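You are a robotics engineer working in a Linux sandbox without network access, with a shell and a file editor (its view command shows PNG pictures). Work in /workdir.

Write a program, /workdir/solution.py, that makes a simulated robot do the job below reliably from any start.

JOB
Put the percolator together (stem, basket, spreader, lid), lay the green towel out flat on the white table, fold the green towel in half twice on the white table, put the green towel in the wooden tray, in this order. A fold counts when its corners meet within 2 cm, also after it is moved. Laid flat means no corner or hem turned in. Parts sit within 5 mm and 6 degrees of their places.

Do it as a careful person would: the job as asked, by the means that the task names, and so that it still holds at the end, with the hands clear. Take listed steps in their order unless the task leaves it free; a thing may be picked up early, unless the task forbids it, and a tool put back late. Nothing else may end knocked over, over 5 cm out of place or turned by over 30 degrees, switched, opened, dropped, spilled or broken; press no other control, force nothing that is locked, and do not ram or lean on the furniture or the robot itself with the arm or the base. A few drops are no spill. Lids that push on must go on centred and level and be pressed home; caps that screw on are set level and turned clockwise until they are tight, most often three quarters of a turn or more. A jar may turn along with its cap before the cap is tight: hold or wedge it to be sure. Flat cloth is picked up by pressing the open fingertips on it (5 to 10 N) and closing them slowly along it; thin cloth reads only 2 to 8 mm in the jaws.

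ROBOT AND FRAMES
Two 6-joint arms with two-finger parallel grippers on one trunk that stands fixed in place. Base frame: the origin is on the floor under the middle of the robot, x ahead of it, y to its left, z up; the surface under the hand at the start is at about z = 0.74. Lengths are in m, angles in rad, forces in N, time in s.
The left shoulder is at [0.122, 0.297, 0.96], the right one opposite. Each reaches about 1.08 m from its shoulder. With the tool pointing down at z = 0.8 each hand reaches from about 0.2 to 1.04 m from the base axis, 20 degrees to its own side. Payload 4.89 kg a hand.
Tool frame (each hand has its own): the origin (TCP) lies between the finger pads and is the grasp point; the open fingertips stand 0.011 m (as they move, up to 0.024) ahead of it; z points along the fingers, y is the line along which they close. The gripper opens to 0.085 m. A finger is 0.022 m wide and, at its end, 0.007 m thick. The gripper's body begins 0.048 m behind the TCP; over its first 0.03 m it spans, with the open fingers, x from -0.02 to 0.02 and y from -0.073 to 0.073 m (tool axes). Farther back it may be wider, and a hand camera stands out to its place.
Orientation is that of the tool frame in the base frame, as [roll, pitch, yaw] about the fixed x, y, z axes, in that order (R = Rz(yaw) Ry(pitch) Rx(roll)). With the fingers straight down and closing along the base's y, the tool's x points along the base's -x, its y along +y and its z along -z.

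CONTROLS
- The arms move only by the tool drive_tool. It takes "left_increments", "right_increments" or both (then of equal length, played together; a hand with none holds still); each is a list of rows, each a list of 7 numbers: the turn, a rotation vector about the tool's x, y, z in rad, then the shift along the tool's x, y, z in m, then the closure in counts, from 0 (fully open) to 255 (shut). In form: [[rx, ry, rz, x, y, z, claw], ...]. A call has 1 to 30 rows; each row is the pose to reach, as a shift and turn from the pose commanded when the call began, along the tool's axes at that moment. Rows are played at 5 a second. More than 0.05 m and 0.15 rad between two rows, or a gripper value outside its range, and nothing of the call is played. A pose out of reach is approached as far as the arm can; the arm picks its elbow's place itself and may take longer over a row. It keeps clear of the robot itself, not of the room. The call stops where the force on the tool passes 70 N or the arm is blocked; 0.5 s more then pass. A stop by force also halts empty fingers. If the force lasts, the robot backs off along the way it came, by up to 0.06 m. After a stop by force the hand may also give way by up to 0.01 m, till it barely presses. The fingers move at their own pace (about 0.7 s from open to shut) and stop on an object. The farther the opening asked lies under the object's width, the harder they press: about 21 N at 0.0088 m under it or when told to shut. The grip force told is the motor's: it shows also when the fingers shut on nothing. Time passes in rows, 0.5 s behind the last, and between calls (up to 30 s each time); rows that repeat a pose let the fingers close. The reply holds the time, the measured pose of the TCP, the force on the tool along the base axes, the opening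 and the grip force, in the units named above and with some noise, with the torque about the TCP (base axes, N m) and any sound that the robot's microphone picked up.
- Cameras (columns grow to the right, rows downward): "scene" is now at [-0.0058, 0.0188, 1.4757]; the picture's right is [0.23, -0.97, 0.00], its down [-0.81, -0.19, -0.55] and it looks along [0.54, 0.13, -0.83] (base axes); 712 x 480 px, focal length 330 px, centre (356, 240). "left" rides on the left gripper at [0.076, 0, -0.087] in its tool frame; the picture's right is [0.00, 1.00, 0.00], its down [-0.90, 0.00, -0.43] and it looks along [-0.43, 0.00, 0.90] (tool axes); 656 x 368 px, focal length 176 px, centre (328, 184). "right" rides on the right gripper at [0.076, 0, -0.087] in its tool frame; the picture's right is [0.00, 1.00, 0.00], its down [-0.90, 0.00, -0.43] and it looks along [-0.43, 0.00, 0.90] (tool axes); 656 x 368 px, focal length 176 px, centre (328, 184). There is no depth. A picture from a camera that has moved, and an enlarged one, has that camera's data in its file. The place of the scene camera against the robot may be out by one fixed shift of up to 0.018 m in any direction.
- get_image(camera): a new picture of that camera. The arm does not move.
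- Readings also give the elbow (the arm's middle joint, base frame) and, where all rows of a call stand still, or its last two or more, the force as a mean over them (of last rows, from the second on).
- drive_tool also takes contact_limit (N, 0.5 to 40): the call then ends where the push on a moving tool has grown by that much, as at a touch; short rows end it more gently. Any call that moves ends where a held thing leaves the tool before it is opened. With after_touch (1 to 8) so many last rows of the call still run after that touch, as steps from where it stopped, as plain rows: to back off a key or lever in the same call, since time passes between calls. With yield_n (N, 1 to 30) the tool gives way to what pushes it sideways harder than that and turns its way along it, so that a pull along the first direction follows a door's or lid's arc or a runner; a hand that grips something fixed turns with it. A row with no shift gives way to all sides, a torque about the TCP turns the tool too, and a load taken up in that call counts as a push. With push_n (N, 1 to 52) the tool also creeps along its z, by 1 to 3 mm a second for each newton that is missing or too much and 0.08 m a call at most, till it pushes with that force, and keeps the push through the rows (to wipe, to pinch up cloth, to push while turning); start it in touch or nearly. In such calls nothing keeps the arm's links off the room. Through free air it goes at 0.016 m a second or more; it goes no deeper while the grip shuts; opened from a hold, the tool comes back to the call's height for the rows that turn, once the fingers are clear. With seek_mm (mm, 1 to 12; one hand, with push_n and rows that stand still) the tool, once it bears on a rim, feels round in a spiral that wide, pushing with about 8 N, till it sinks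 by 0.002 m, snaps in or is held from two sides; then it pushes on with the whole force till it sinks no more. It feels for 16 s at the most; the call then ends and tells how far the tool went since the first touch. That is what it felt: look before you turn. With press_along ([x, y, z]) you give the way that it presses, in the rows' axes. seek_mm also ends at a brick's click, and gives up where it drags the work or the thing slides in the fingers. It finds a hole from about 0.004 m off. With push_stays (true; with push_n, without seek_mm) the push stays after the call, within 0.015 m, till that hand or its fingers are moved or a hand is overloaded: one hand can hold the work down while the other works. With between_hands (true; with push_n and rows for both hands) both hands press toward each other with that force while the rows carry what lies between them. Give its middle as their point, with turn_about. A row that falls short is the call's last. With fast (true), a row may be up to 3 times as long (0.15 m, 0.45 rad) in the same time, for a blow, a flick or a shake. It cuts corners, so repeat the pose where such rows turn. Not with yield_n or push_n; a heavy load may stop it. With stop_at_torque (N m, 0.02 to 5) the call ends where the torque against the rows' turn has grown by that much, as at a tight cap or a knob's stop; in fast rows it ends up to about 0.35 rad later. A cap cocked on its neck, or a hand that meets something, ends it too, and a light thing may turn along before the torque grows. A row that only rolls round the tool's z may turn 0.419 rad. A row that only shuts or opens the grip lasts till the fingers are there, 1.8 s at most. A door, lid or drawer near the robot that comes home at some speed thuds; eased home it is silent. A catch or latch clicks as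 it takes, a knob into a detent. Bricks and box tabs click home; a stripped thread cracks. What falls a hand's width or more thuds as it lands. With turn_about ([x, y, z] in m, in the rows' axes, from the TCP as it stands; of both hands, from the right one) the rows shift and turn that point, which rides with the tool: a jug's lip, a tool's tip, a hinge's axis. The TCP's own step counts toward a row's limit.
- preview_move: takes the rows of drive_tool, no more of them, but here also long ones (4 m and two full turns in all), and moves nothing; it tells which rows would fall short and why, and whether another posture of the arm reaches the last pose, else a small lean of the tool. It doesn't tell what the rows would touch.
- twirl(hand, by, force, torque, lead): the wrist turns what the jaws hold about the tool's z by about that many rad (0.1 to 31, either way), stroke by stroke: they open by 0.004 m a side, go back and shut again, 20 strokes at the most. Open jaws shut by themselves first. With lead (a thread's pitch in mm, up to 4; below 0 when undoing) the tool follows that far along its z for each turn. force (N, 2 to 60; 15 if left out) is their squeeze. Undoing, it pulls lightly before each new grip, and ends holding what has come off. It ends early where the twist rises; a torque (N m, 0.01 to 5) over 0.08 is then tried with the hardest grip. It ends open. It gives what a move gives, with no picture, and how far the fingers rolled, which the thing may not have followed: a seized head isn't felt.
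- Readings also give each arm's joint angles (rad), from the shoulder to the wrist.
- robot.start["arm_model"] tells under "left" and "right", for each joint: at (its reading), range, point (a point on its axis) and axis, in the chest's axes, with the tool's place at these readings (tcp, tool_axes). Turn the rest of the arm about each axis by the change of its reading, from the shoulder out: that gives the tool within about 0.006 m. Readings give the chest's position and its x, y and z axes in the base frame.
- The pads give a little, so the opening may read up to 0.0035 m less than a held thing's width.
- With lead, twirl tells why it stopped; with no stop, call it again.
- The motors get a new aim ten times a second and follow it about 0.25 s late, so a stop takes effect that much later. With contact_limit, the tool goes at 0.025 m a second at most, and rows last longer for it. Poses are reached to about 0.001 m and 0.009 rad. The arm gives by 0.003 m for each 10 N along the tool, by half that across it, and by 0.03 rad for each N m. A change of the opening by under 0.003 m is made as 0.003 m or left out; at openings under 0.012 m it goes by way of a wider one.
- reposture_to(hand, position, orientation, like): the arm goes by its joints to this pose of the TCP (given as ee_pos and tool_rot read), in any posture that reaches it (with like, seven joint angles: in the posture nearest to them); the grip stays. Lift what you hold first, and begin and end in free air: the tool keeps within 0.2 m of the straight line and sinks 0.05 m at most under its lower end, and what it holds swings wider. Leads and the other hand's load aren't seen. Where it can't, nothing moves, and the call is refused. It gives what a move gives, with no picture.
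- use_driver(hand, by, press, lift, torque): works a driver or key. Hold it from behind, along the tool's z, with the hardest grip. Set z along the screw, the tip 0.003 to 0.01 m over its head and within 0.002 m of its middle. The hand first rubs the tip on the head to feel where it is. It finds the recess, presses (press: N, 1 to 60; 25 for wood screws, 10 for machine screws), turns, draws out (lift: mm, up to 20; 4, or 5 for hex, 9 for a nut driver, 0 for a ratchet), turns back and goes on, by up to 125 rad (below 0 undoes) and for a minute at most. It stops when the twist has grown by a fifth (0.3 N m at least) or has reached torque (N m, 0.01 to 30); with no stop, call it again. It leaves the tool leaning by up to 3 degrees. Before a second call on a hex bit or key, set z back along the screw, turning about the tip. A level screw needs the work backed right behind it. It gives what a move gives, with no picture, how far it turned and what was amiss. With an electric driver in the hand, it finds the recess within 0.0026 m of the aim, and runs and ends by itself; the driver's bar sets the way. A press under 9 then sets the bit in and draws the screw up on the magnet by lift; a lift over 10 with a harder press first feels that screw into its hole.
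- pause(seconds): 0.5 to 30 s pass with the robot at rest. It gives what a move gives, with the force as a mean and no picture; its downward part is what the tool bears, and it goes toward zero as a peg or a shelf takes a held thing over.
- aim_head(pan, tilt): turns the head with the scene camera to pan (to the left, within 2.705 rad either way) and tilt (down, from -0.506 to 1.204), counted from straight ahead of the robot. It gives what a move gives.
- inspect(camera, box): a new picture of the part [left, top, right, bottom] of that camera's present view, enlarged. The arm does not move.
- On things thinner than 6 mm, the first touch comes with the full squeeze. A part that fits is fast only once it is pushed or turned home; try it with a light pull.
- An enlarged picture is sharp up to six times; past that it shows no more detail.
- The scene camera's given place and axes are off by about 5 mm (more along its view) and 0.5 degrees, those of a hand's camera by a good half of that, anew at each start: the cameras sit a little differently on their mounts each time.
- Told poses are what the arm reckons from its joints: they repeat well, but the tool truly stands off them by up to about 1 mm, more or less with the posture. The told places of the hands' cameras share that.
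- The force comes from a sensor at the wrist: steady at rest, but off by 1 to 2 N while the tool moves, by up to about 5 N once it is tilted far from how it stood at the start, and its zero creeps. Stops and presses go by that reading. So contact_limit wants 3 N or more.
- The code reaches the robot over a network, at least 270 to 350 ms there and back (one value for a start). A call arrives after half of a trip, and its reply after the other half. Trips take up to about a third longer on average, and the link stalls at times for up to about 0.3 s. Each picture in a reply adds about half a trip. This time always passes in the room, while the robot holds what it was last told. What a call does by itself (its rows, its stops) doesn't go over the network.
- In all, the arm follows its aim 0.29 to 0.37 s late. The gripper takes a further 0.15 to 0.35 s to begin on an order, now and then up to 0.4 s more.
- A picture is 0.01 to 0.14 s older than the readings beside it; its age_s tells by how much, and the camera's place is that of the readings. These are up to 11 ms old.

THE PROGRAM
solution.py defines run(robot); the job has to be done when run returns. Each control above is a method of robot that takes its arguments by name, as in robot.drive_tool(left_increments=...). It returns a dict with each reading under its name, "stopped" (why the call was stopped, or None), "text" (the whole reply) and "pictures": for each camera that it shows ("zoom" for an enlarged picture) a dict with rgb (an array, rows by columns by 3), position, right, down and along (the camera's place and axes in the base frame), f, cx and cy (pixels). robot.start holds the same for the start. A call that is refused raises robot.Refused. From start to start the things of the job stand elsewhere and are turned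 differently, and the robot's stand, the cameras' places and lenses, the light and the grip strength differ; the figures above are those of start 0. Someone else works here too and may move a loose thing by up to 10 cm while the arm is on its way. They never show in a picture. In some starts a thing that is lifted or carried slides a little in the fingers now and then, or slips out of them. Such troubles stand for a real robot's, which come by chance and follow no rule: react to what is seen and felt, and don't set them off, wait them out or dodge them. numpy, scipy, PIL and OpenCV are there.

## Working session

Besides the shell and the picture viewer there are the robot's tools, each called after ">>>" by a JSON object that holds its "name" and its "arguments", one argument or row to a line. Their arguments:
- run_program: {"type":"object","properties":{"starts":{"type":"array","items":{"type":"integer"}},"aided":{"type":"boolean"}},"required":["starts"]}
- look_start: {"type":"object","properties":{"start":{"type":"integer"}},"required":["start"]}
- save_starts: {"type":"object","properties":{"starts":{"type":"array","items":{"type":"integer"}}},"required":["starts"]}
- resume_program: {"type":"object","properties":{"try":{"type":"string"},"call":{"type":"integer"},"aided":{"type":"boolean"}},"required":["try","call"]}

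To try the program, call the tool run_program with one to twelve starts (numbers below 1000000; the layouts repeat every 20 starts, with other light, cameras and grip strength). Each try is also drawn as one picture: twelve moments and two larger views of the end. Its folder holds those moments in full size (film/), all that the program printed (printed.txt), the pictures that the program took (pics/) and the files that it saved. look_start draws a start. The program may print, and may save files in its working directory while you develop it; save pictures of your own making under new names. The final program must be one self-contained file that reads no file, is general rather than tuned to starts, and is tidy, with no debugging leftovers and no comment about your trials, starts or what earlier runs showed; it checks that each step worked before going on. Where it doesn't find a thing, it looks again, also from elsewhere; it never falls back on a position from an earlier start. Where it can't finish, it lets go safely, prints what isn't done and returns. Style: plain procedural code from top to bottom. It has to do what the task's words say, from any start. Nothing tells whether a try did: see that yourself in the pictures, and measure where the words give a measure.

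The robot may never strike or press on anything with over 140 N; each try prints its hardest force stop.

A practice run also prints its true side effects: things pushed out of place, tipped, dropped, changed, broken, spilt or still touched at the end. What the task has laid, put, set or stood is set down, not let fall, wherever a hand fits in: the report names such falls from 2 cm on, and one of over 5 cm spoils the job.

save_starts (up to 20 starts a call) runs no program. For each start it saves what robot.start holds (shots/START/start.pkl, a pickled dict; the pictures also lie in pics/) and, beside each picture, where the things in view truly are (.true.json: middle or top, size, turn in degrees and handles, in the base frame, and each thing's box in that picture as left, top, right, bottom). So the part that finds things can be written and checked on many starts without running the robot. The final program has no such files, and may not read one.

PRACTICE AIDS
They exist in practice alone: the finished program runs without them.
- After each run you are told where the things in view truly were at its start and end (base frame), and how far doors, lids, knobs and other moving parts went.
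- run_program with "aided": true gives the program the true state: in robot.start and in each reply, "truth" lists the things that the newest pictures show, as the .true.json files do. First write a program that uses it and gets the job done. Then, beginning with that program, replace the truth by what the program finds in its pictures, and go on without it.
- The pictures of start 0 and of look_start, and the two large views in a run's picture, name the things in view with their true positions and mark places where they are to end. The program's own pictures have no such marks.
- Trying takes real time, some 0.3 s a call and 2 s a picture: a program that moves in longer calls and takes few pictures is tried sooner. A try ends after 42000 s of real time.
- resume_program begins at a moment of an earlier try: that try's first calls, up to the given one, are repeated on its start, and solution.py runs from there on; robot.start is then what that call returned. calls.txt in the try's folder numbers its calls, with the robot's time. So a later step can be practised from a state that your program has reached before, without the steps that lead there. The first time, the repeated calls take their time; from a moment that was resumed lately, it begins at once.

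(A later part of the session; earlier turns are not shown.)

```bash
cd /workdir && ls . src dev && wc -l src/*.py && cat src/a_motion.py
```

```text
.:
dev
pics
runs
shots
solution.py
src
start0
tmp

dev:
base.py
build.py
close.py
cloth.py
debug.py
dims.py
env.py
fake.py
layouts.py
mont.py
parts.py
plan.py
r1.py
r2.py
sumlog.py
survey.py
t1.py
t10.py
t11.py
t12.py
t13.py
t14.py
t15.py
t16.py
t17.py
t18.py
t19.py
t2.py
t20.py
t3.py
t4.py
t5.py
t6.py
t7.py
t8.py
t9.py
test_corners.py
test_parts.py
test_plan.py
test_sheet.py
test_survey.py
tlog.sh
util.py

src:
a_motion.py
b_seeing.py
c_percolator.py
d_cloth_seeing.py
e_cloth_moves.py
f_flatten.py
z_run.py
  239 src/a_motion.py
  254 src/b_seeing.py
  274 src/c_percolator.py
  137 src/d_cloth_seeing.py
  207 src/e_cloth_moves.py
  204 src/f_flatten.py
    5 src/z_run.py
 1320 total
"""Puts the percolator together, lays the green towel flat, folds it twice and puts it in the tray.

A hand's pose is [x, y, z, yaw, lean x, lean y]: at yaw 0 the jaws close along y and the camera stands
on the robot's side; the lean is the way and the angle that the fingertips swing from straight down.
"""
import math

import cv2
import numpy as np
from scipy.optimize import least_squares
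from scipy.signal import fftconvolve
from scipy.spatial.distance import cdist
from scipy.spatial.transform import Rotation as Rot

HANDS = ('left', 'right')
SIDE = {'left': 1, 'right': -1}
TABLE = 0.74
FLIP = np.diag([-1.0, 1.0, -1.0])
UP = np.array([0.0, 0.0, 1.0])
QUARTER = math.pi / 2

S = {}  # the robot, its last readings, the poses last asked for, and what has been found


class Unfinished(Exception):
    """A step could not be done."""


# ---------------------------------------------------------------- geometry

def unit(v):
    return np.asarray(v, float) / max(np.linalg.norm(v), 1e-9)


def wrap(a):
    return (a + np.pi) % (2 * np.pi) - np.pi


def heading(a):
    return np.array([math.cos(a), math.sin(a)])


def bearing(v):
    return math.atan2(v[1], v[0])


def perp(v):
    return np.array([-v[1], v[0]])


def apart(a, b):
    return float(np.linalg.norm(np.asarray(a) - b))


def pose(xy, z, yaw=0.0, lean=(0.0, 0.0)):
    return np.array([xy[0], xy[1], z, yaw, lean[0], lean[1]], float)


def axes(q):
    return cv2.Rodrigues(np.array([q[5], -q[4], 0]))[0] @ cv2.Rodrigues(q[3] * UP)[0] @ FLIP


def pose_of(position, R, near_yaw):
    sideways = np.hypot(R[0, 2], R[1, 2])
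    lean = R[:2, 2] * math.atan2(sideways, -R[2, 2]) / max(sideways, 1e-9)
    level = Rot.from_rotvec([-lean[1], lean[0], 0]).as_matrix() @ R @ FLIP
    return np.array([*position, near_yaw + wrap(bearing(level[:, 0]) - near_yaw), *lean])


def shifted(q, d):
    return q + np.pad(np.asarray(d, float), (0, 6 - len(d)))


def at_height(q, z):
    return shifted(q, [0, 0, z - q[2]])


def inset(box, xy):
    """How far points lie inside a rectangle; below zero outside it."""
    u = heading(box['turn'])
    d = np.asarray(xy) - box['at']
    return np.minimum(box['size'][0] / 2 - np.abs(d @ u), box['size'][1] / 2 - np.abs(d @ perp(u)))


# ---------------------------------------------------------------- the arms' bodies

def arm_points(hand, q):
    """The arm's base, the forearm's end, the wrist's two bends, and the bearing of the arm's plane."""
    base = np.array([0.06, 0.42 * SIDE[hand], 0.96])
    z = axes(q)[:, 2]
    wrist = q[:3] - 0.242 * z
    d = wrist - base
    swing = bearing(d) + SIDE[hand] * math.asin(min(1, 0.1333 / np.hypot(d[0], d[1])))
    n = np.append(perp(heading(swing)), 0)
    bend = wrist - 0.0997 * unit(np.cross(z, n))
    return base, bend + SIDE[hand] * 0.1333 * n, bend, wrist, swing


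def body(hand, q):
    """The arm at this pose as a set of balls: their centres and radii."""
    base, end, bend, wrist, swing = arm_points(hand, q)
    n, d, far = np.append(perp(heading(swing)), 0), unit(end - base), apart(end, base)
    along = (far ** 2 + 0.425 ** 2 - 0.392 ** 2) / (2 * far)
    up = np.cross(d, n)
    elbow = base + along * d + math.sqrt(max(0.425 ** 2 - along ** 2, 0)) * up * np.sign(up[2])
    inner, p, (x, y, z) = -SIDE[hand] * n, q[:3], axes(q).T
    links = [(base + 0.138 * inner, elbow + 0.138 * inner, 0.062), (elbow + 0.138 * inner, elbow, 0.062),
             (elbow, end, 0.045), (end - 0.02 * inner, bend, 0.045), (bend, wrist, 0.045),
             (wrist - 0.02 * z, p - 0.09 * z, 0.045), (p - 0.06 * z - 0.045 * y, p - 0.06 * z + 0.045 * y, 0.028),
             (p - 0.04 * z, p + 0.01 * z, 0.016), (p - 0.11 * z, p - 0.09 * z + 0.08 * x, 0.02)]
    t = np.linspace(0, 1, 12)[:, None]
    return np.concatenate([a + t * (b - a) for a, b, _ in links]), np.repeat([r for _, _, r in links], len(t))


def room(hand, q):
    """The least of the arm's margins at this pose: to the walls, the finished percolator, its own base and its joints' ends."""
    base, end, _, wrist, swing = arm_points(hand, q)
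    centres, radii = body(hand, q)
    u = heading(S['table']['turn'])
    along_edges = (centres[:, :2] - S['table']['at']) @ np.array([u, perp(u)]).T
    walls = (S['table']['size'] / 2 + 0.005 - along_edges - radii[:, None]).min()
    near = apart(wrist[:2], base[:2]) - np.interp(q[2], [0.8, 0.95], [0.275, 0.225])
    pot = off_pot(centres, radii, 0.07, 0.165) if S.get('assembled') else 1.0
    return min(walls, pot, near, 0.82 - apart(end, base), 0.2 * (3.05 - abs(q[3] - swing)))


def off_pot(centres, radii, radius, height):
    beside, over = np.linalg.norm(centres[:, :2] - S['pot'][:2], axis=1) - radius, centres[:, 2] - S['pot'][2] - height
    return (np.hypot(np.maximum(over, 0), np.maximum(beside, 0)) - radii).min()


def margin(poses):
    """The least room of the hands given, and of their arms to each other."""
    (a, ra), (b, rb) = [body(h, poses.get(h, S['asked'][h])) for h in HANDS]
    between = (cdist(a, b) - ra[:, None] - rb).min() - 0.008
    return min(between, *(room(h, q) for h, q in poses.items()))


def room_beside(hand, q):
    return margin({hand: q})


def within_reach(hand, q, free=room):
    """The nearest pose at the same height that leaves the arm room."""
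    for r in np.arange(0, 0.4, 0.015):
        q_best = max((shifted(q, r * heading(a)) for a in np.arange(8 if r else 1) * np.pi / 4), key=lambda p: free(hand, p))
        if free(hand, q_best) >= 0.02:
            break
    return q_best


# ---------------------------------------------------------------- moving

def measured(hand):
    r = S['last']
    R = Rot.from_euler('xyz', r[hand + '_tool_rot']).as_matrix()
    return pose_of(r[hand + '_ee_pos'], R, -SIDE[hand] * r[hand + '_joint angles'][0])


def here(hand):
    return S['asked'][hand].copy()


def opening(hand):
    return S['last'][hand + '_gripper_width']


def fingertips(width):
    """How far the fingertips stand ahead of the TCP at this opening."""
    return math.sqrt(0.0572 ** 2 - (width / 2 - 0.005) ** 2) - 0.0327


def rows_for(q0, path):
    R0 = axes(q0)
    return [[*map(float, Rot.from_matrix(R0.T @ axes(q)).as_rotvec()), *map(float, R0.T @ (q[:3] - q0[:3])),
             float(np.clip(255 * (1 - width / 0.0853), 0, 255))] for q, width in path]


def play(paths, **options):
    """Plays a list of (pose, opening) for each hand given. True if they all arrived."""
    n = max(len(path) for path in paths.values())
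    paths = {h: path + path[-1:] * (n - len(path)) for h, path in paths.items()}
    for i in range(0, n, 30):
        part = {h: path[i:i + 30] for h, path in paths.items()}
        S['last'] = S['robot'].drive_tool(**{h + '_increments': rows_for(here(h), part[h]) for h in part}, **options)
        arrived = not S['last']['stopped']
        for h in part:
            q, S['width'][h] = part[h][-1][0].copy(), part[h][-1][1]
            m = measured(h)
            off, turned = apart(m[:3], q[:3]), np.abs(m[3:] - q[3:]).max()
            arrived = arrived and (off < 0.01 or 'push_n' in options) and turned < 0.06
            if S['last']['stopped'] or 'push_n' in options or off > 0.002:
                q[:3] = m[:3]
            if turned > 0.02:
                q[3:] = m[3:]
            S['asked'][h] = q
        if not arrived:
            dbg('  stopped:', (S['last']['stopped'] or 'short ' + S['last']['text'][:300].replace('\n', ' / '))[:110 if S['last']['stopped'] else 300])
            return False
    return True


def move(goals, width=None, step=0.045, turn=0.13, hold=0, **options):
    """Moves each hand given through its pose or poses, all hands in step. True if they arrived."""
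    goals = {h: np.atleast_2d(g) for h, g in goals.items()}
    now, paths = {h: here(h) for h in goals}, {h: [] for h in goals}
    for k in range(max(len(g) for g in goals.values())):
        way = {h: g[min(k, len(g) - 1)] - now[h] for h, g in goals.items()}
        n = max(1, *(math.ceil(max(np.linalg.norm(d[:3]) / step, np.linalg.norm(d[3:]) / turn) - 1e-6) for d in way.values()))
        for h in goals:
            paths[h] += [(now[h] + way[h] * j / n, S['width'][h] if width is None else width) for j in range(1, n + 1)]
            now[h] = now[h] + way[h]
    return play({h: path + path[-1:] * hold for h, path in paths.items()}, **options)


def travel(hand, q, over, **options):
    """Goes to a pose by way of this height at least."""
    q0 = here(hand)
    return move({hand: [at_height(q0, max(q0[2], over)), at_height(q, max(q[2], over)), q]}, **options)


def set_jaws(hand, width):
    move({hand: here(hand)}, width=width, hold=1)


def park(hand):
    travel(hand, within_reach(hand, pose((0.42, 0.45 * SIDE[hand]), 1.05, -SIDE[hand] * QUARTER / 2)), 1.0, width=0.085)


def begin(robot):
    S.update(robot=robot, last=robot.start, lens={}, mount={h: np.zeros(6) for h in HANDS})
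    S['asked'] = {h: measured(h) for h in HANDS}
    S['width'] = {h: opening(h) for h in HANDS}
    for h in HANDS:
        pic, q = robot.start['pictures'][h], measured(h)
        R = axes(q)
        S['lens'][h] = dict(pic, position=R.T @ (pic['position'] - q[:3]), **{k: R.T @ pic[k] for k in ('right', 'down', 'along')})
```

```bash
cd /workdir && cat src/b_seeing.py
```

```text
# ---------------------------------------------------------------- pictures

def project(pic, points):
    d = np.asarray(points, float) - pic['position']
    depth = np.maximum(d @ pic['along'], 0.01)
    return np.stack([pic['cx'] + pic['f'] * (d @ pic['right']) / depth, pic['cy'] + pic['f'] * (d @ pic['down']) / depth], -1)


def remounted(pic, mount):
    """The picture with its camera shifted and turned by a correction given in the camera's own axes."""
    A = np.array([pic['right'], pic['down'], pic['along']]).T
    right, down, along = (A @ Rot.from_rotvec(mount[3:]).as_matrix()).T
    return dict(pic, position=pic['position'] + A @ mount[:3], right=right, down=down, along=along)


def picture(hand, centre=None, radius=0.0):
    """A picture from a hand's camera: whole, or enlarged to what lies within radius of a point."""
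    if centre is None:
        pic = S['robot'].get_image(camera=hand)['pictures'][hand]
    else:
        q, lens = measured(hand), S['lens'][hand]
        R, size = axes(q), np.array(lens['rgb'].shape[1::-1], float)
        camera = dict(lens, position=q[:3] + R @ lens['position'], **{k: R @ lens[k] for k in ('right', 'down', 'along')})
        uv = project(camera, [centre + radius * np.append(heading(a), 0) for a in np.arange(12) * np.pi / 6])
        low, high = np.clip([uv.min(0), uv.max(0)], 0, size)
        half = size / 2 * np.clip(((high - low) / size).max(), 1 / 5, 0.99)
        middle = np.clip((low + high) / 2, half, size - half)
        pic = S['robot'].inspect(camera=hand, box=[int(v) for v in (*(middle - half), *(middle + half))])['pictures']['zoom']
    pic = remounted(dict(pic, position=np.asarray(pic['position'])), S['mount'][hand])
    dbg_picture(pic)
    return pic


def camera_over(hand, xy, z, yaw, free=room):
    """The pose that puts the hand's camera over a point, or as near to that as the arm has room for."""
    return within_reach(hand, pose(np.asarray(xy) + 0.076 * heading(yaw), z, yaw), free)


def sample(image, uv):
    uv = np.asarray(uv - 0.5, np.float32)
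    return cv2.remap(image, uv[..., 0], uv[..., 1], cv2.INTER_LINEAR)


def open_view(pic, uv):
    """Which of these points lie in the picture and clear of the hand's own open fingers."""
    h, w = pic['rgb'].shape[:2]
    side, down = np.abs(uv[..., 0] - pic['cx']) / pic['f'], (uv[..., 1] - pic['cy']) / pic['f']
    hand = (down > 0.1) & (side < 0.55 + 1.25 * (down - 0.1)) & ((side > 0.27) | (down > 0.53))
    return (uv[..., 0] > 1) & (uv[..., 0] < w - 1) & (uv[..., 1] > 1) & (uv[..., 1] < h - 1) & ~hand


def plan_view(pic, middle, size, cell, z, turn=0.0):
    """A picture laid onto a level plane, rows along heading(turn): its colours, what of it is seen, and each cell's place."""
    a, b = [(np.arange(n) - (n - 1) / 2) * cell for n in np.round(np.array(size) / cell).astype(int)]
    xy = middle + a[:, None, None] * heading(turn) + b[None, :, None] * perp(heading(turn))
    uv = np.clip(project(pic, np.dstack([xy, np.full(xy.shape[:2], z)])), -9, 9999)
    blur = max(0.4, 0.4 * pic['f'] * cell / (pic['position'][2] - z))
    return sample(cv2.GaussianBlur(pic['rgb'].astype(np.float32), (0, 0), blur), uv), open_view(pic, uv), xy


def mosaic(pics, middle, size, cell, z):
    """Maps of a level plane, mostly from the camera that looks most straight down: 'edges' (complex numbers that
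    turn twice as fast as the edge does), 'tint' (greener than red, beside the table) and 'holes' (dark spots)."""
    maps, total = {'edges': 0, 'tint': 0, 'holes': 0}, 0.02
    for pic in pics:
        rgb, seen, xy = plan_view(pic, middle, size, cell, z)
        if not seen.any():
            continue
        tone = np.log(rgb + 40)
        slope = (cv2.Sobel(tone, cv2.CV_32F, 0, 1) + 1j * cv2.Sobel(tone, cv2.CV_32F, 1, 0)) / 8
        slant = np.linalg.norm(xy - pic['position'][:2], axis=2) / (pic['position'][2] - z)
        weight = cv2.erode(seen.astype(np.uint8), np.ones((5, 5))) / (1 + slant ** 2) ** 3
        hue, grey = tone[..., 1] - tone[..., 0], cv2.blur(tone.mean(2), (3, 3))
        maps['edges'] += weight * (slope * slope).sum(2) / ((np.abs(slope) ** 2).sum(2) + 0.02 ** 2)
        maps['tint'] += weight * (hue - np.median(hue[seen]))
        maps['holes'] += weight * (cv2.morphologyEx(grey, cv2.MORPH_CLOSE, np.ones((7, 7))) - grey)
        total += weight
    return {'xy': xy, 'cell': cell, **{k: m / total for k, m in maps.items()}}


# ---------------------------------------------------------------- finding shapes by their edges
# A shape is its edges' points and tangents in its own frame. Its place is
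# [x, y, z of its base, slope of its axis toward x, toward y, turn about the axis].

def circles(*rings):
    """The shape made of level circles, each given as (radius, height)."""
    points, tangents = [], []
    for radius, height in rings:
        a = np.linspace(0, 2 * np.pi, int(16 + 1600 * radius), endpoint=False)
        points.append(np.stack([radius * np.cos(a), radius * np.sin(a), height + 0 * a], 1))
        tangents.append(np.stack([-np.sin(a), np.cos(a), 0 * a], 1))
    return np.concatenate(points), np.concatenate(tangents)


def rectangle(size):
    """The shape made of a level rectangle's sides, without their ends."""
    t, (x, y) = np.linspace(-0.45, 0.45, 60)[:, None], np.eye(3)[:2]
    sides = [(s * a * (a[:2] @ size) / 2 + t * b * (b[:2] @ size), b + 0 * t) for a, b in ((x, y), (y, x)) for s in (1, -1)]
    return tuple(np.concatenate(part) for part in zip(*sides))


def axes_at(place):
    z = unit([place[3], place[4], 1.0])
    x = unit(np.cross([0, 1, 0], z))
    return np.array([x, np.cross(z, x), z]).T @ Rot.from_euler('z', place[5]).as_matrix()


def shape_scores(maps, shape, turn=0.0):
    """For every cell of a mosaic, how well the shape centred there lies on the edges."""
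    points, tangents = [(part[:, :2] @ [1, 1j]) * np.exp(1j * turn) for part in shape]
    cells = np.round(np.array([points.real, points.imag]) / maps['cell']).astype(int)
    n = np.abs(cells).max(1) + 3
    kernel = np.zeros(2 * n + 1, complex)
    np.add.at(kernel, tuple(cells + n[:, None]), -tangents.conj() ** 2 / len(points))
    kernel = cv2.GaussianBlur(kernel.real, (0, 0), 0.7) + 1j * cv2.GaussianBlur(kernel.imag, (0, 0), 0.7)
    return fftconvolve(maps['edges'], kernel[::-1, ::-1], 'same').real


def find_rectangle(maps, size, turns, filled=None):
    """The best place and turn for a rectangle of this size, by its edges and by what fills it."""
    best, xy = {'score': -1.0}, maps['xy']
    for turn in turns:
        score = shape_scores(maps, rectangle(size), turn)
        if filled is not None:
            area = inset({'at': xy.mean((0, 1)), 'turn': turn, 'size': size}, xy) > 0
            score = (score + fftconvolve(filled, area / area.sum(), 'same')) / 2
        if score.max() > best['score']:
            best = {'score': score.max(), 'at': xy.reshape(-1, 2)[score.argmax()], 'turn': turn, 'size': np.array(size)}
    return best


def outline(pic, shape, place):
    """Where a shape's points lie in a picture, and the edges' normals there."""
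    uv, ahead = [project(pic, place[:3] + points @ axes_at(place).T) for points in (shape[0], shape[0] + 1e-4 * shape[1])]
    return uv, (ahead - uv)[:, ::-1] * [1, -1] / np.linalg.norm(ahead - uv, axis=1, keepdims=True)


def nearest_edges(slopes, uv, normals, reach):
    """The edge nearest to each point along its normal, and whether there is one within reach pixels."""
    t = np.arange(-reach - 1, reach + 1.01, 0.5)
    gx, gy = [sample(g, uv[:, None] + t[None, :, None] * normals[:, None]) for g in slopes]
    nx, ny = normals[:, 0, None, None], normals[:, 1, None, None]
    across, along = np.linalg.norm(gx * nx + gy * ny, axis=2), np.linalg.norm(gy * nx - gx * ny, axis=2)
    a, b, c = across[:, :-2], across[:, 1:-1], across[:, 2:]
    peak = (b >= a) & (b > c) & (b > 0.01) & (along[:, 1:-1] < 0.5 * b)
    i, k = np.arange(len(uv)), (peak * np.minimum(b, 0.06) * np.exp(-(t[1:-1] / (reach + 1)) ** 2)).argmax(1)
    a, b, c = a[i, k], b[i, k], c[i, k]
    return uv + (t[k + 1] + 0.25 * (c - a) / np.maximum(2 * b - a - c, 1e-6))[:, None] * normals, peak[i, k]


def fit_shape(shape, pic, slopes, place, slack):
    """Lays a shape onto the edges next to it. slack tells how far each number of its place may be out.
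    Gives the place and the share of the shape's points that lie on an edge."""
    spread = np.diag(np.pad(slack, (0, 6 - len(slack))))[np.flatnonzero(slack)]
    change = np.zeros(len(spread))
    for reach in (5, 3, 2, 2):
        uv, normals = outline(pic, shape, place + change @ spread)
        edges, found = nearest_edges(slopes, uv, normals, reach)

        def misses(x):
            gaps = ((outline(pic, shape, place + x @ spread)[0] - edges) * normals).sum(1)
            return np.concatenate([gaps[found], 0.5 * x])
        best = least_squares(misses, change, loss='cauchy', f_scale=0.3 * reach, max_nfev=12)
        change = best.x
    return place + change @ spread, (np.abs(best.fun[:-len(change)]) < 0.8).sum() / len(uv)


def find_shape(shape, pic, guesses, span, slack):
    """Searches a picture for a shape within span (level, upright) of some guesses at its place, and fits it."""
    tone = np.log(cv2.GaussianBlur(pic['rgb'].astype(np.float32), (0, 0), 0.9) + 40)
    gx, gy = slopes = [cv2.Sobel(tone, cv2.CV_32F, dx, 1 - dx, scale=1 / 8) for dx in (1, 0)]
    strength = (gx * gx + gy * gy).sum(2) + 0.02 ** 2
    field = cv2.GaussianBlur(np.dstack([(gx * gx - gy * gy).sum(2) / strength, 2 * (gx * gy).sum(2) / strength]), (0, 0), 1.2)
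    step = 3 * apart(pic['position'], guesses[0][:3] + shape[0].mean(0)) / pic['f']
    level, upright = [np.arange(-(s // d), s // d + 1) * d for s, d in zip(span, (step, 2.5 * step))]
    shifts = np.stack(np.meshgrid(level, level, upright), -1).reshape(-1, 3)
    starts = []
    for guess in guesses:
        nx, ny = outline(pic, shape, guess)[1].T
        points = guess[:3] + shape[0] @ axes_at(guess).T
        scores = np.concatenate([(sample(field, project(pic, points + part[:, None])) * np.stack([nx * nx - ny * ny, 2 * nx * ny], 1)).sum((1, 2))
                                 for part in np.array_split(shifts, len(shifts) // 4000 + 1)])
        starts += [(scores[k], shifted(guess, shifts[k])) for k in np.argsort(scores)[-2:]]
    starts = sorted(starts, key=lambda s: -s[0])[:5]
    return max((fit_shape(shape, pic, slopes, start, slack) for _, start in starts), key=lambda fit: fit[1])


def calibrate(hand, shape, place, radius, views, prepare=dict):
    """Finds how the hand's camera truly sits, from views of a level shape of known height. Gives the shape's place."""
    seen = []
    for offset, z, yaw in views:
        move({hand: camera_over(hand, place[:2] + offset, z, yaw)}, width=0.085)
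        pic = prepare(picture(hand, place[:3] + shape[0].mean(0), radius))
        found, share = find_shape(shape, pic, [place], (0.014, 0.015), [0.01, 0.01, 0.01, 0.02, 0.02, 0.03])
        dbg('  view', found - place, share)
        if share > 0.45:
            seen.append((pic, *outline(pic, shape, found)))
    if len(seen) < len(views) - 1:
        return None
    spread = np.diag([0.01, 0.01, 0, 0, 0, 0.03] + [0.003] * 3 + [0.006] * 3)[[0, 1, *range(5, 12)]]

    def misses(x):
        change = x @ spread
        gaps = [((outline(remounted(pic, change[6:]), shape, place + change[:6])[0] - uv) * normals).sum(1) for pic, uv, normals in seen]
        return np.concatenate([*(g * 2 / math.sqrt(len(g)) for g in gaps), 0.7 * x])
    best = least_squares(misses, np.zeros(len(spread)))
    miss = math.sqrt((best.fun[:-len(spread)] ** 2).sum() / len(seen)) / 2
    dbg('calibrated', hand, best.x @ spread, miss)
    if miss > 2:
        return None
    S['mount'][hand] = S['mount'][hand] + (best.x @ spread)[6:]
    return place + (best.x @ spread)[:6]


# ---------------------------------------------------------------- the table, the draining board and the tray

TABLE_SIZE, BOARD_SIZE, TRAY_SIZE = (0.82, 1.27), (0.35, 0.25), (0.3, 0.225)
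BOARD, TRAY_RIM = TABLE + 0.009, TABLE + 0.028
ANY_TURN = np.radians(np.arange(-90, 90, 3))


def wood_only(pic):
    """The picture with wood in one even shade and all else in another."""
    tone = np.log(cv2.GaussianBlur(pic['rgb'].astype(np.float32), (0, 0), 0.6) + 20)
    hue = tone[..., 0] - tone[..., 1]
    wood = np.clip((hue - np.median(hue[tone[..., 1] > np.percentile(tone[..., 1], 70)])) / 0.16 - 0.15, 0, 1)
    return dict(pic, rgb=np.dstack([120 + 40 * wood] * 3))


def find_furniture():
    """Finds the table, the draining board and the tray in the pictures from high above. True if all are there."""
    pics = [remounted(pic, S['mount'][hand]) for hand, pic in S['survey']]
    maps = mosaic(pics, np.array([0.7, 0.1]), (1.4, 2.0), 0.005, TABLE)
    S['table'] = find_rectangle(maps, TABLE_SIZE, np.radians(np.arange(-8, 8.1)))
    maps = mosaic(pics, S['table']['at'], TABLE_SIZE, 0.004, BOARD)
    S['board'] = find_rectangle(maps, BOARD_SIZE, ANY_TURN, maps['tint'] > 0.04)
    maps = mosaic(pics, S['table']['at'], TABLE_SIZE, 0.004, TRAY_RIM)
    S['tray'] = find_rectangle(maps, TRAY_SIZE, ANY_TURN, maps['tint'] < -0.1)
    dbg_furniture()
    return S['table']['score'] > 0.25 and S['board']['score'] > 0.45 and S['tray']['score'] > 0.6


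def survey():
    """Looks over the whole table, and trues the right hand's camera on the tray's rim."""
    S['survey'] = []
    for x in (0.47, 0.62, 0.36):
        move({h: [at_height(here(h), max(here(h)[2], 1.1)), pose((x, y), 1.2)] for h, y in zip(HANDS, (0.35, -0.2))}, width=0.085)
        S['survey'] += [(h, picture(h)) for h in HANDS]
        if find_furniture():
            break
    else:
        raise Unfinished('the table, the draining board and the tray were not all found')
    views = [((-0.04, 0.0), 1.12, 0), ((0.0, 0.05), 0.98, -QUARTER), ((-0.03, 0.0), 0.98, 0), ((0.0, -0.05), 0.98, QUARTER), ((0.06, 0.0), 1.04, 1.6 * QUARTER)]
    calibrate('right', rectangle(TRAY_SIZE), np.array([*S['tray']['at'], TRAY_RIM, 0, 0, S['tray']['turn']]), 0.2, views, wood_only)
```

```bash
cd /workdir && cat src/d_cloth_seeing.py
```

```text
# ---------------------------------------------------------------- seeing the towel
# The towel is checked. Along two of its hems runs the edge of a green stripe; the other two are white.

LONG, SHORT, PERIOD, STRIPE = 0.45, 0.298, 0.04, 0.017
GREEN_HEM, WHITE_HEM = -0.0025, 0.0165  # from such a hem to the middle of the nearest stripe
CELL = 0.002


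def clear_of_things(xy):
    """How far points lie inside the bare part of the table."""
    return np.minimum(inset(S['table'], xy), -np.maximum(inset(S['board'], xy), inset(S['tray'], xy)))


def dye_map(pics, z=TABLE + 0.002):
    """A map of the towel's dye, each cell from the camera most nearly over it: 0 for white, 0.6 in a stripe, 1 where stripes cross."""
    dye, slant = 0.0, np.inf
    for pic in pics:
        rgb, seen, xy = plan_view(pic, S['table']['at'], TABLE_SIZE, CELL, z)
        seen &= inset(S['board'], xy) < -0.008
        r, g, b = np.log(rgb + 6).transpose(2, 0, 1)
        hue = 1.6 * g - r - 0.6 * b
        hue = np.maximum(seen * (hue - np.median(hue[seen] if seen.any() else hue)), -0.03).astype(np.float32)
        ground = cv2.blur(cv2.morphologyEx(cv2.blur(hue, (5, 5)), cv2.MORPH_OPEN, np.ones((27, 27))), (15, 15))
        here_slant = np.where(seen, np.linalg.norm(xy - pic['position'][:2], axis=2), np.inf)
        dye, slant = np.where(here_slant < slant, hue - ground, dye), np.minimum(here_slant, slant)
    full = max(0.4, np.percentile(dye[dye > 0.1], 90)) if np.any(dye > 0.1) else 1.0
    dye = np.interp(dye / full, [0.06, 0.18, 0.35, 0.85], [0, 0.6, 0.7, 1]).astype(np.float32)
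    _, patch = cv2.connectedComponents(cv2.dilate((dye > 0.4).astype(np.uint8), np.ones((11, 11))))
    crossings = np.bincount(patch[dye > 0.9], minlength=patch.max() + 1)
    dye *= crossings[patch] > max(30, 0.1 * crossings.max())
    covered = cv2.morphologyEx((dye > 0.35).astype(np.uint8), cv2.MORPH_CLOSE, cv2.getStructuringElement(cv2.MORPH_ELLIPSE, (19, 19)))
    return {'dye': dye, 'known': np.isfinite(slant), 'xy': xy, 'points': xy[dye > 0.45], 'spread': covered.sum() * CELL ** 2 / (LONG * SHORT)}


def dye_at(cloth, xy, layer='dye'):
    return sample(np.asarray(cloth[layer], np.float32), ((xy - cloth['xy'][0, 0]) / CELL + 0.5)[..., ::-1])


def weave(a, b, firsts):
    """The dye at distances a and b inside two hems."""
    sa, sb = [np.clip((STRIPE / 2 - np.abs((t - first + PERIOD / 2) % PERIOD - PERIOD / 2)) / 0.004 + 0.5, 0, 1) for t, first in zip((a, b), firsts)]
    return (np.clip(np.minimum(a, b) / 0.004 + 0.5, 0, 1) * (0.6 * (sa + sb) - 0.2 * sa * sb)).astype(np.float32)


def find_corners(cloth, least=0.55):
    """Corners that lie open on the table, best first. Seen from a corner, the cloth lies left of its first hem."""
    points = cloth['points']
    if len(points) < 20:
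        return []
    t = np.arange(-14, 29) * CELL
    a, b = np.meshgrid(t, t, indexing='ij')
    weight = (np.exp(-(a * a + b * b) / (2 * 0.03 ** 2)) * np.where(np.minimum(a, b) < 0, 2, 1)).astype(np.float32)
    models = [weave(a, b, (i, j)) for i in (GREEN_HEM, WHITE_HEM) for j in (GREEN_HEM, WHITE_HEM)]
    rough = []
    for turn in np.radians(np.arange(0, 360, 6)):
        U = np.array([heading(turn), perp(heading(turn))])
        spans = [np.arange(along.min() - 0.06, along.max() + 0.07, CELL) for along in (points @ U.T).T]
        grid = np.dstack(np.meshgrid(*spans, indexing='ij')) @ U
        dye = dye_at(cloth, grid)
        power = cv2.matchTemplate(dye * dye, weight, cv2.TM_CCORR)
        for kind, model in enumerate(models):
            score = (2 * cv2.matchTemplate(dye, weight * model, cv2.TM_CCORR) - power) / (weight * model ** 2).sum()
            rows, cols = np.nonzero((score == cv2.dilate(score, np.ones((15, 15)))) & (score > 0.25))
            rough += [(score[r, c], kind, grid[r + 14, c + 14], turn) for r, c in zip(rows, cols)]
    tried, found = [], []
    for rigid, kind, at, turn in sorted(rough, key=lambda r: -r[0]):
        if len(tried) < 30 and all(k != kind or apart(at, p) > 0.012 for k, p in tried):
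            tried.append((kind, at))
            scale = np.sqrt(weight / (weight * models[kind] ** 2).sum())

            def misses(x):
                u, v = x[4] * heading(x[2]), x[5] * heading(x[3])
                gaps = scale * (dye_at(cloth, at + 0.03 * x[:2] + a[..., None] * u + b[..., None] * v) - models[kind])
                return np.append(gaps, 0.35 * np.array([x[3] - x[2] - QUARTER, x[4] - 1, x[5] - 1, 2 * max(0, x[4] - 1), 2 * max(0, x[5] - 1)]))
            best = least_squares(lambda x: misses(x + [-1, -1, turn - 1, turn + QUARTER - 1, 0, 0]), np.ones(6), diff_step=0.02, max_nfev=12)
            x = best.x + [-1, -1, turn - 1, turn + QUARTER - 1, 0, 0]
            found.append({'at': at + 0.03 * x[:2], 'hems': [heading(x[2]), heading(x[3])], 'score': 0.6 * (1 - 2 * best.cost) + 0.4 * rigid, 'fit': rigid, 'kind': kind})
    corners = []
    for corner in sorted(found, key=lambda c: -c['score']):
        seen = dye_at(cloth, corner['at'] + 0.015 * np.mgrid[-1:2, -1:2].T, 'known').mean() > 0.85
        if seen and corner['score'] > least and all(apart(corner['at'], c['at']) > 0.035 for c in corners):
            corners.append(corner)
    return corners


def far_tip(cloth, origin):
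    """The cloth's farthest end from a point, told like a corner; for where no corner lies open."""
    points = cloth['points']
    end = points[np.linalg.norm(points - origin, axis=1).argmax()]
    inward = bearing(points[np.linalg.norm(points - end, axis=1) < 0.06].mean(0) - end)
    return {'at': end, 'hems': [heading(inward - 0.4), heading(inward + 0.4)], 'score': 0.5}


def open_hems(corners):
    """The pairs of corners with a whole hem between them, each with that hem's length."""
    pairs = [(a, b, b['at'] - a['at']) for a in corners for b in corners]
    return [(a, b, size) for a, b, d in pairs for size in (LONG, SHORT)
            if -0.045 < np.linalg.norm(d) - size < 0.015 and min(a['hems'][0] @ unit(d), -b['hems'][1] @ unit(d)) > 0.92]


def soft(image, width):
    return cv2.GaussianBlur(np.asarray(image, np.float32), (0, 0), width / CELL)


def fit_sheet(cloth):
    """Lays the whole towel's weave onto the map. Gives its rectangle, with its 'rim' (the hems, counter-clockwise and a long
    one first, as twenty points each from the corner on) and the 'flaws' at these points: over 1 where something is turned in."""
    a, b = np.meshgrid(*[np.arange(-0.02, size + 0.021, CELL) for size in (LONG, SHORT)], indexing='ij')
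    within = np.clip(np.minimum(LONG - a, SHORT - b) / 0.004 + 0.5, 0, 1).astype(np.float32)
    middle, _, rough = cv2.minAreaRect(cloth['points'].astype(np.float32))
    wide = np.dstack(np.meshgrid(*[np.arange(-0.08, size + 0.081, CELL) - size / 2 for size in (LONG, SHORT)], indexing='ij'))
    models, best = [within * weave(a, b, (i, j)) for i in (GREEN_HEM, LONG - GREEN_HEM) for j in (GREEN_HEM, SHORT - GREEN_HEM)], (-1,)
    for turn in np.radians(rough + np.add.outer([0, 90], np.arange(-12, 13, 2))).ravel():
        U = np.array([heading(turn), perp(heading(turn))])
        grid = middle + 0.985 * wide @ U
        for model in models:
            _, score, _, (col, row) = cv2.minMaxLoc(cv2.matchTemplate(dye_at(cloth, grid), model, cv2.TM_CCOEFF_NORMED))
            best = max(best, (score, model, U, grid[row:row + a.shape[0], col:col + a.shape[1]]), key=lambda t: t[0])
    _, model, U, place = best
    slopes = np.gradient(soft(model, 0.004), CELL)
    for width in np.geomspace(0.07, 0.018, 16):
        gap = soft(model - dye_at(cloth, place), 0.004)
        place = place + np.dstack([soft(g * gap, width) / (soft(g * g, width) + 60) for g in slopes]) @ U
    dye = dye_at(cloth, place)
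    found = np.minimum(cv2.dilate(dye, np.ones((3, 3))), model)
    ends = np.array([[0, 0], [LONG, 0], [LONG, SHORT], [0, SHORT]])
    rim = ends[:, None] + np.linspace(0, 1, 21)[:-1, None] * (np.roll(ends, -1, 0) - ends)[:, None]
    cells = ((rim + 0.02) / CELL + 0.5)[..., ::-1]
    tips, hems = [sample(1 - (soft(found, width) + 0.005) / (soft(model, width) + 0.005), cells) for width in (0.006, 0.011)]
    rim = sample(place.astype(np.float32), cells)
    short = np.array([LONG, SHORT] * 2) - np.linalg.norm(np.roll(rim[:, 0], -1, 0) - rim[:, 0], axis=1)
    flaws = np.maximum(hems / 0.45, np.maximum(short, np.roll(short, 1))[:, None] / 0.028 * (np.arange(20) == 0))
    flaws[:, 0] = np.maximum(flaws[:, 0], tips[:, 0] / 0.25)
    dbg_sheet(rim, tips, hems, short)
    return {'at': rim.mean((0, 1)), 'turn': bearing((place[-11] - place[10]).mean(0)), 'size': np.array([LONG, SHORT]), 'rim': rim, 'flaws': flaws}
```

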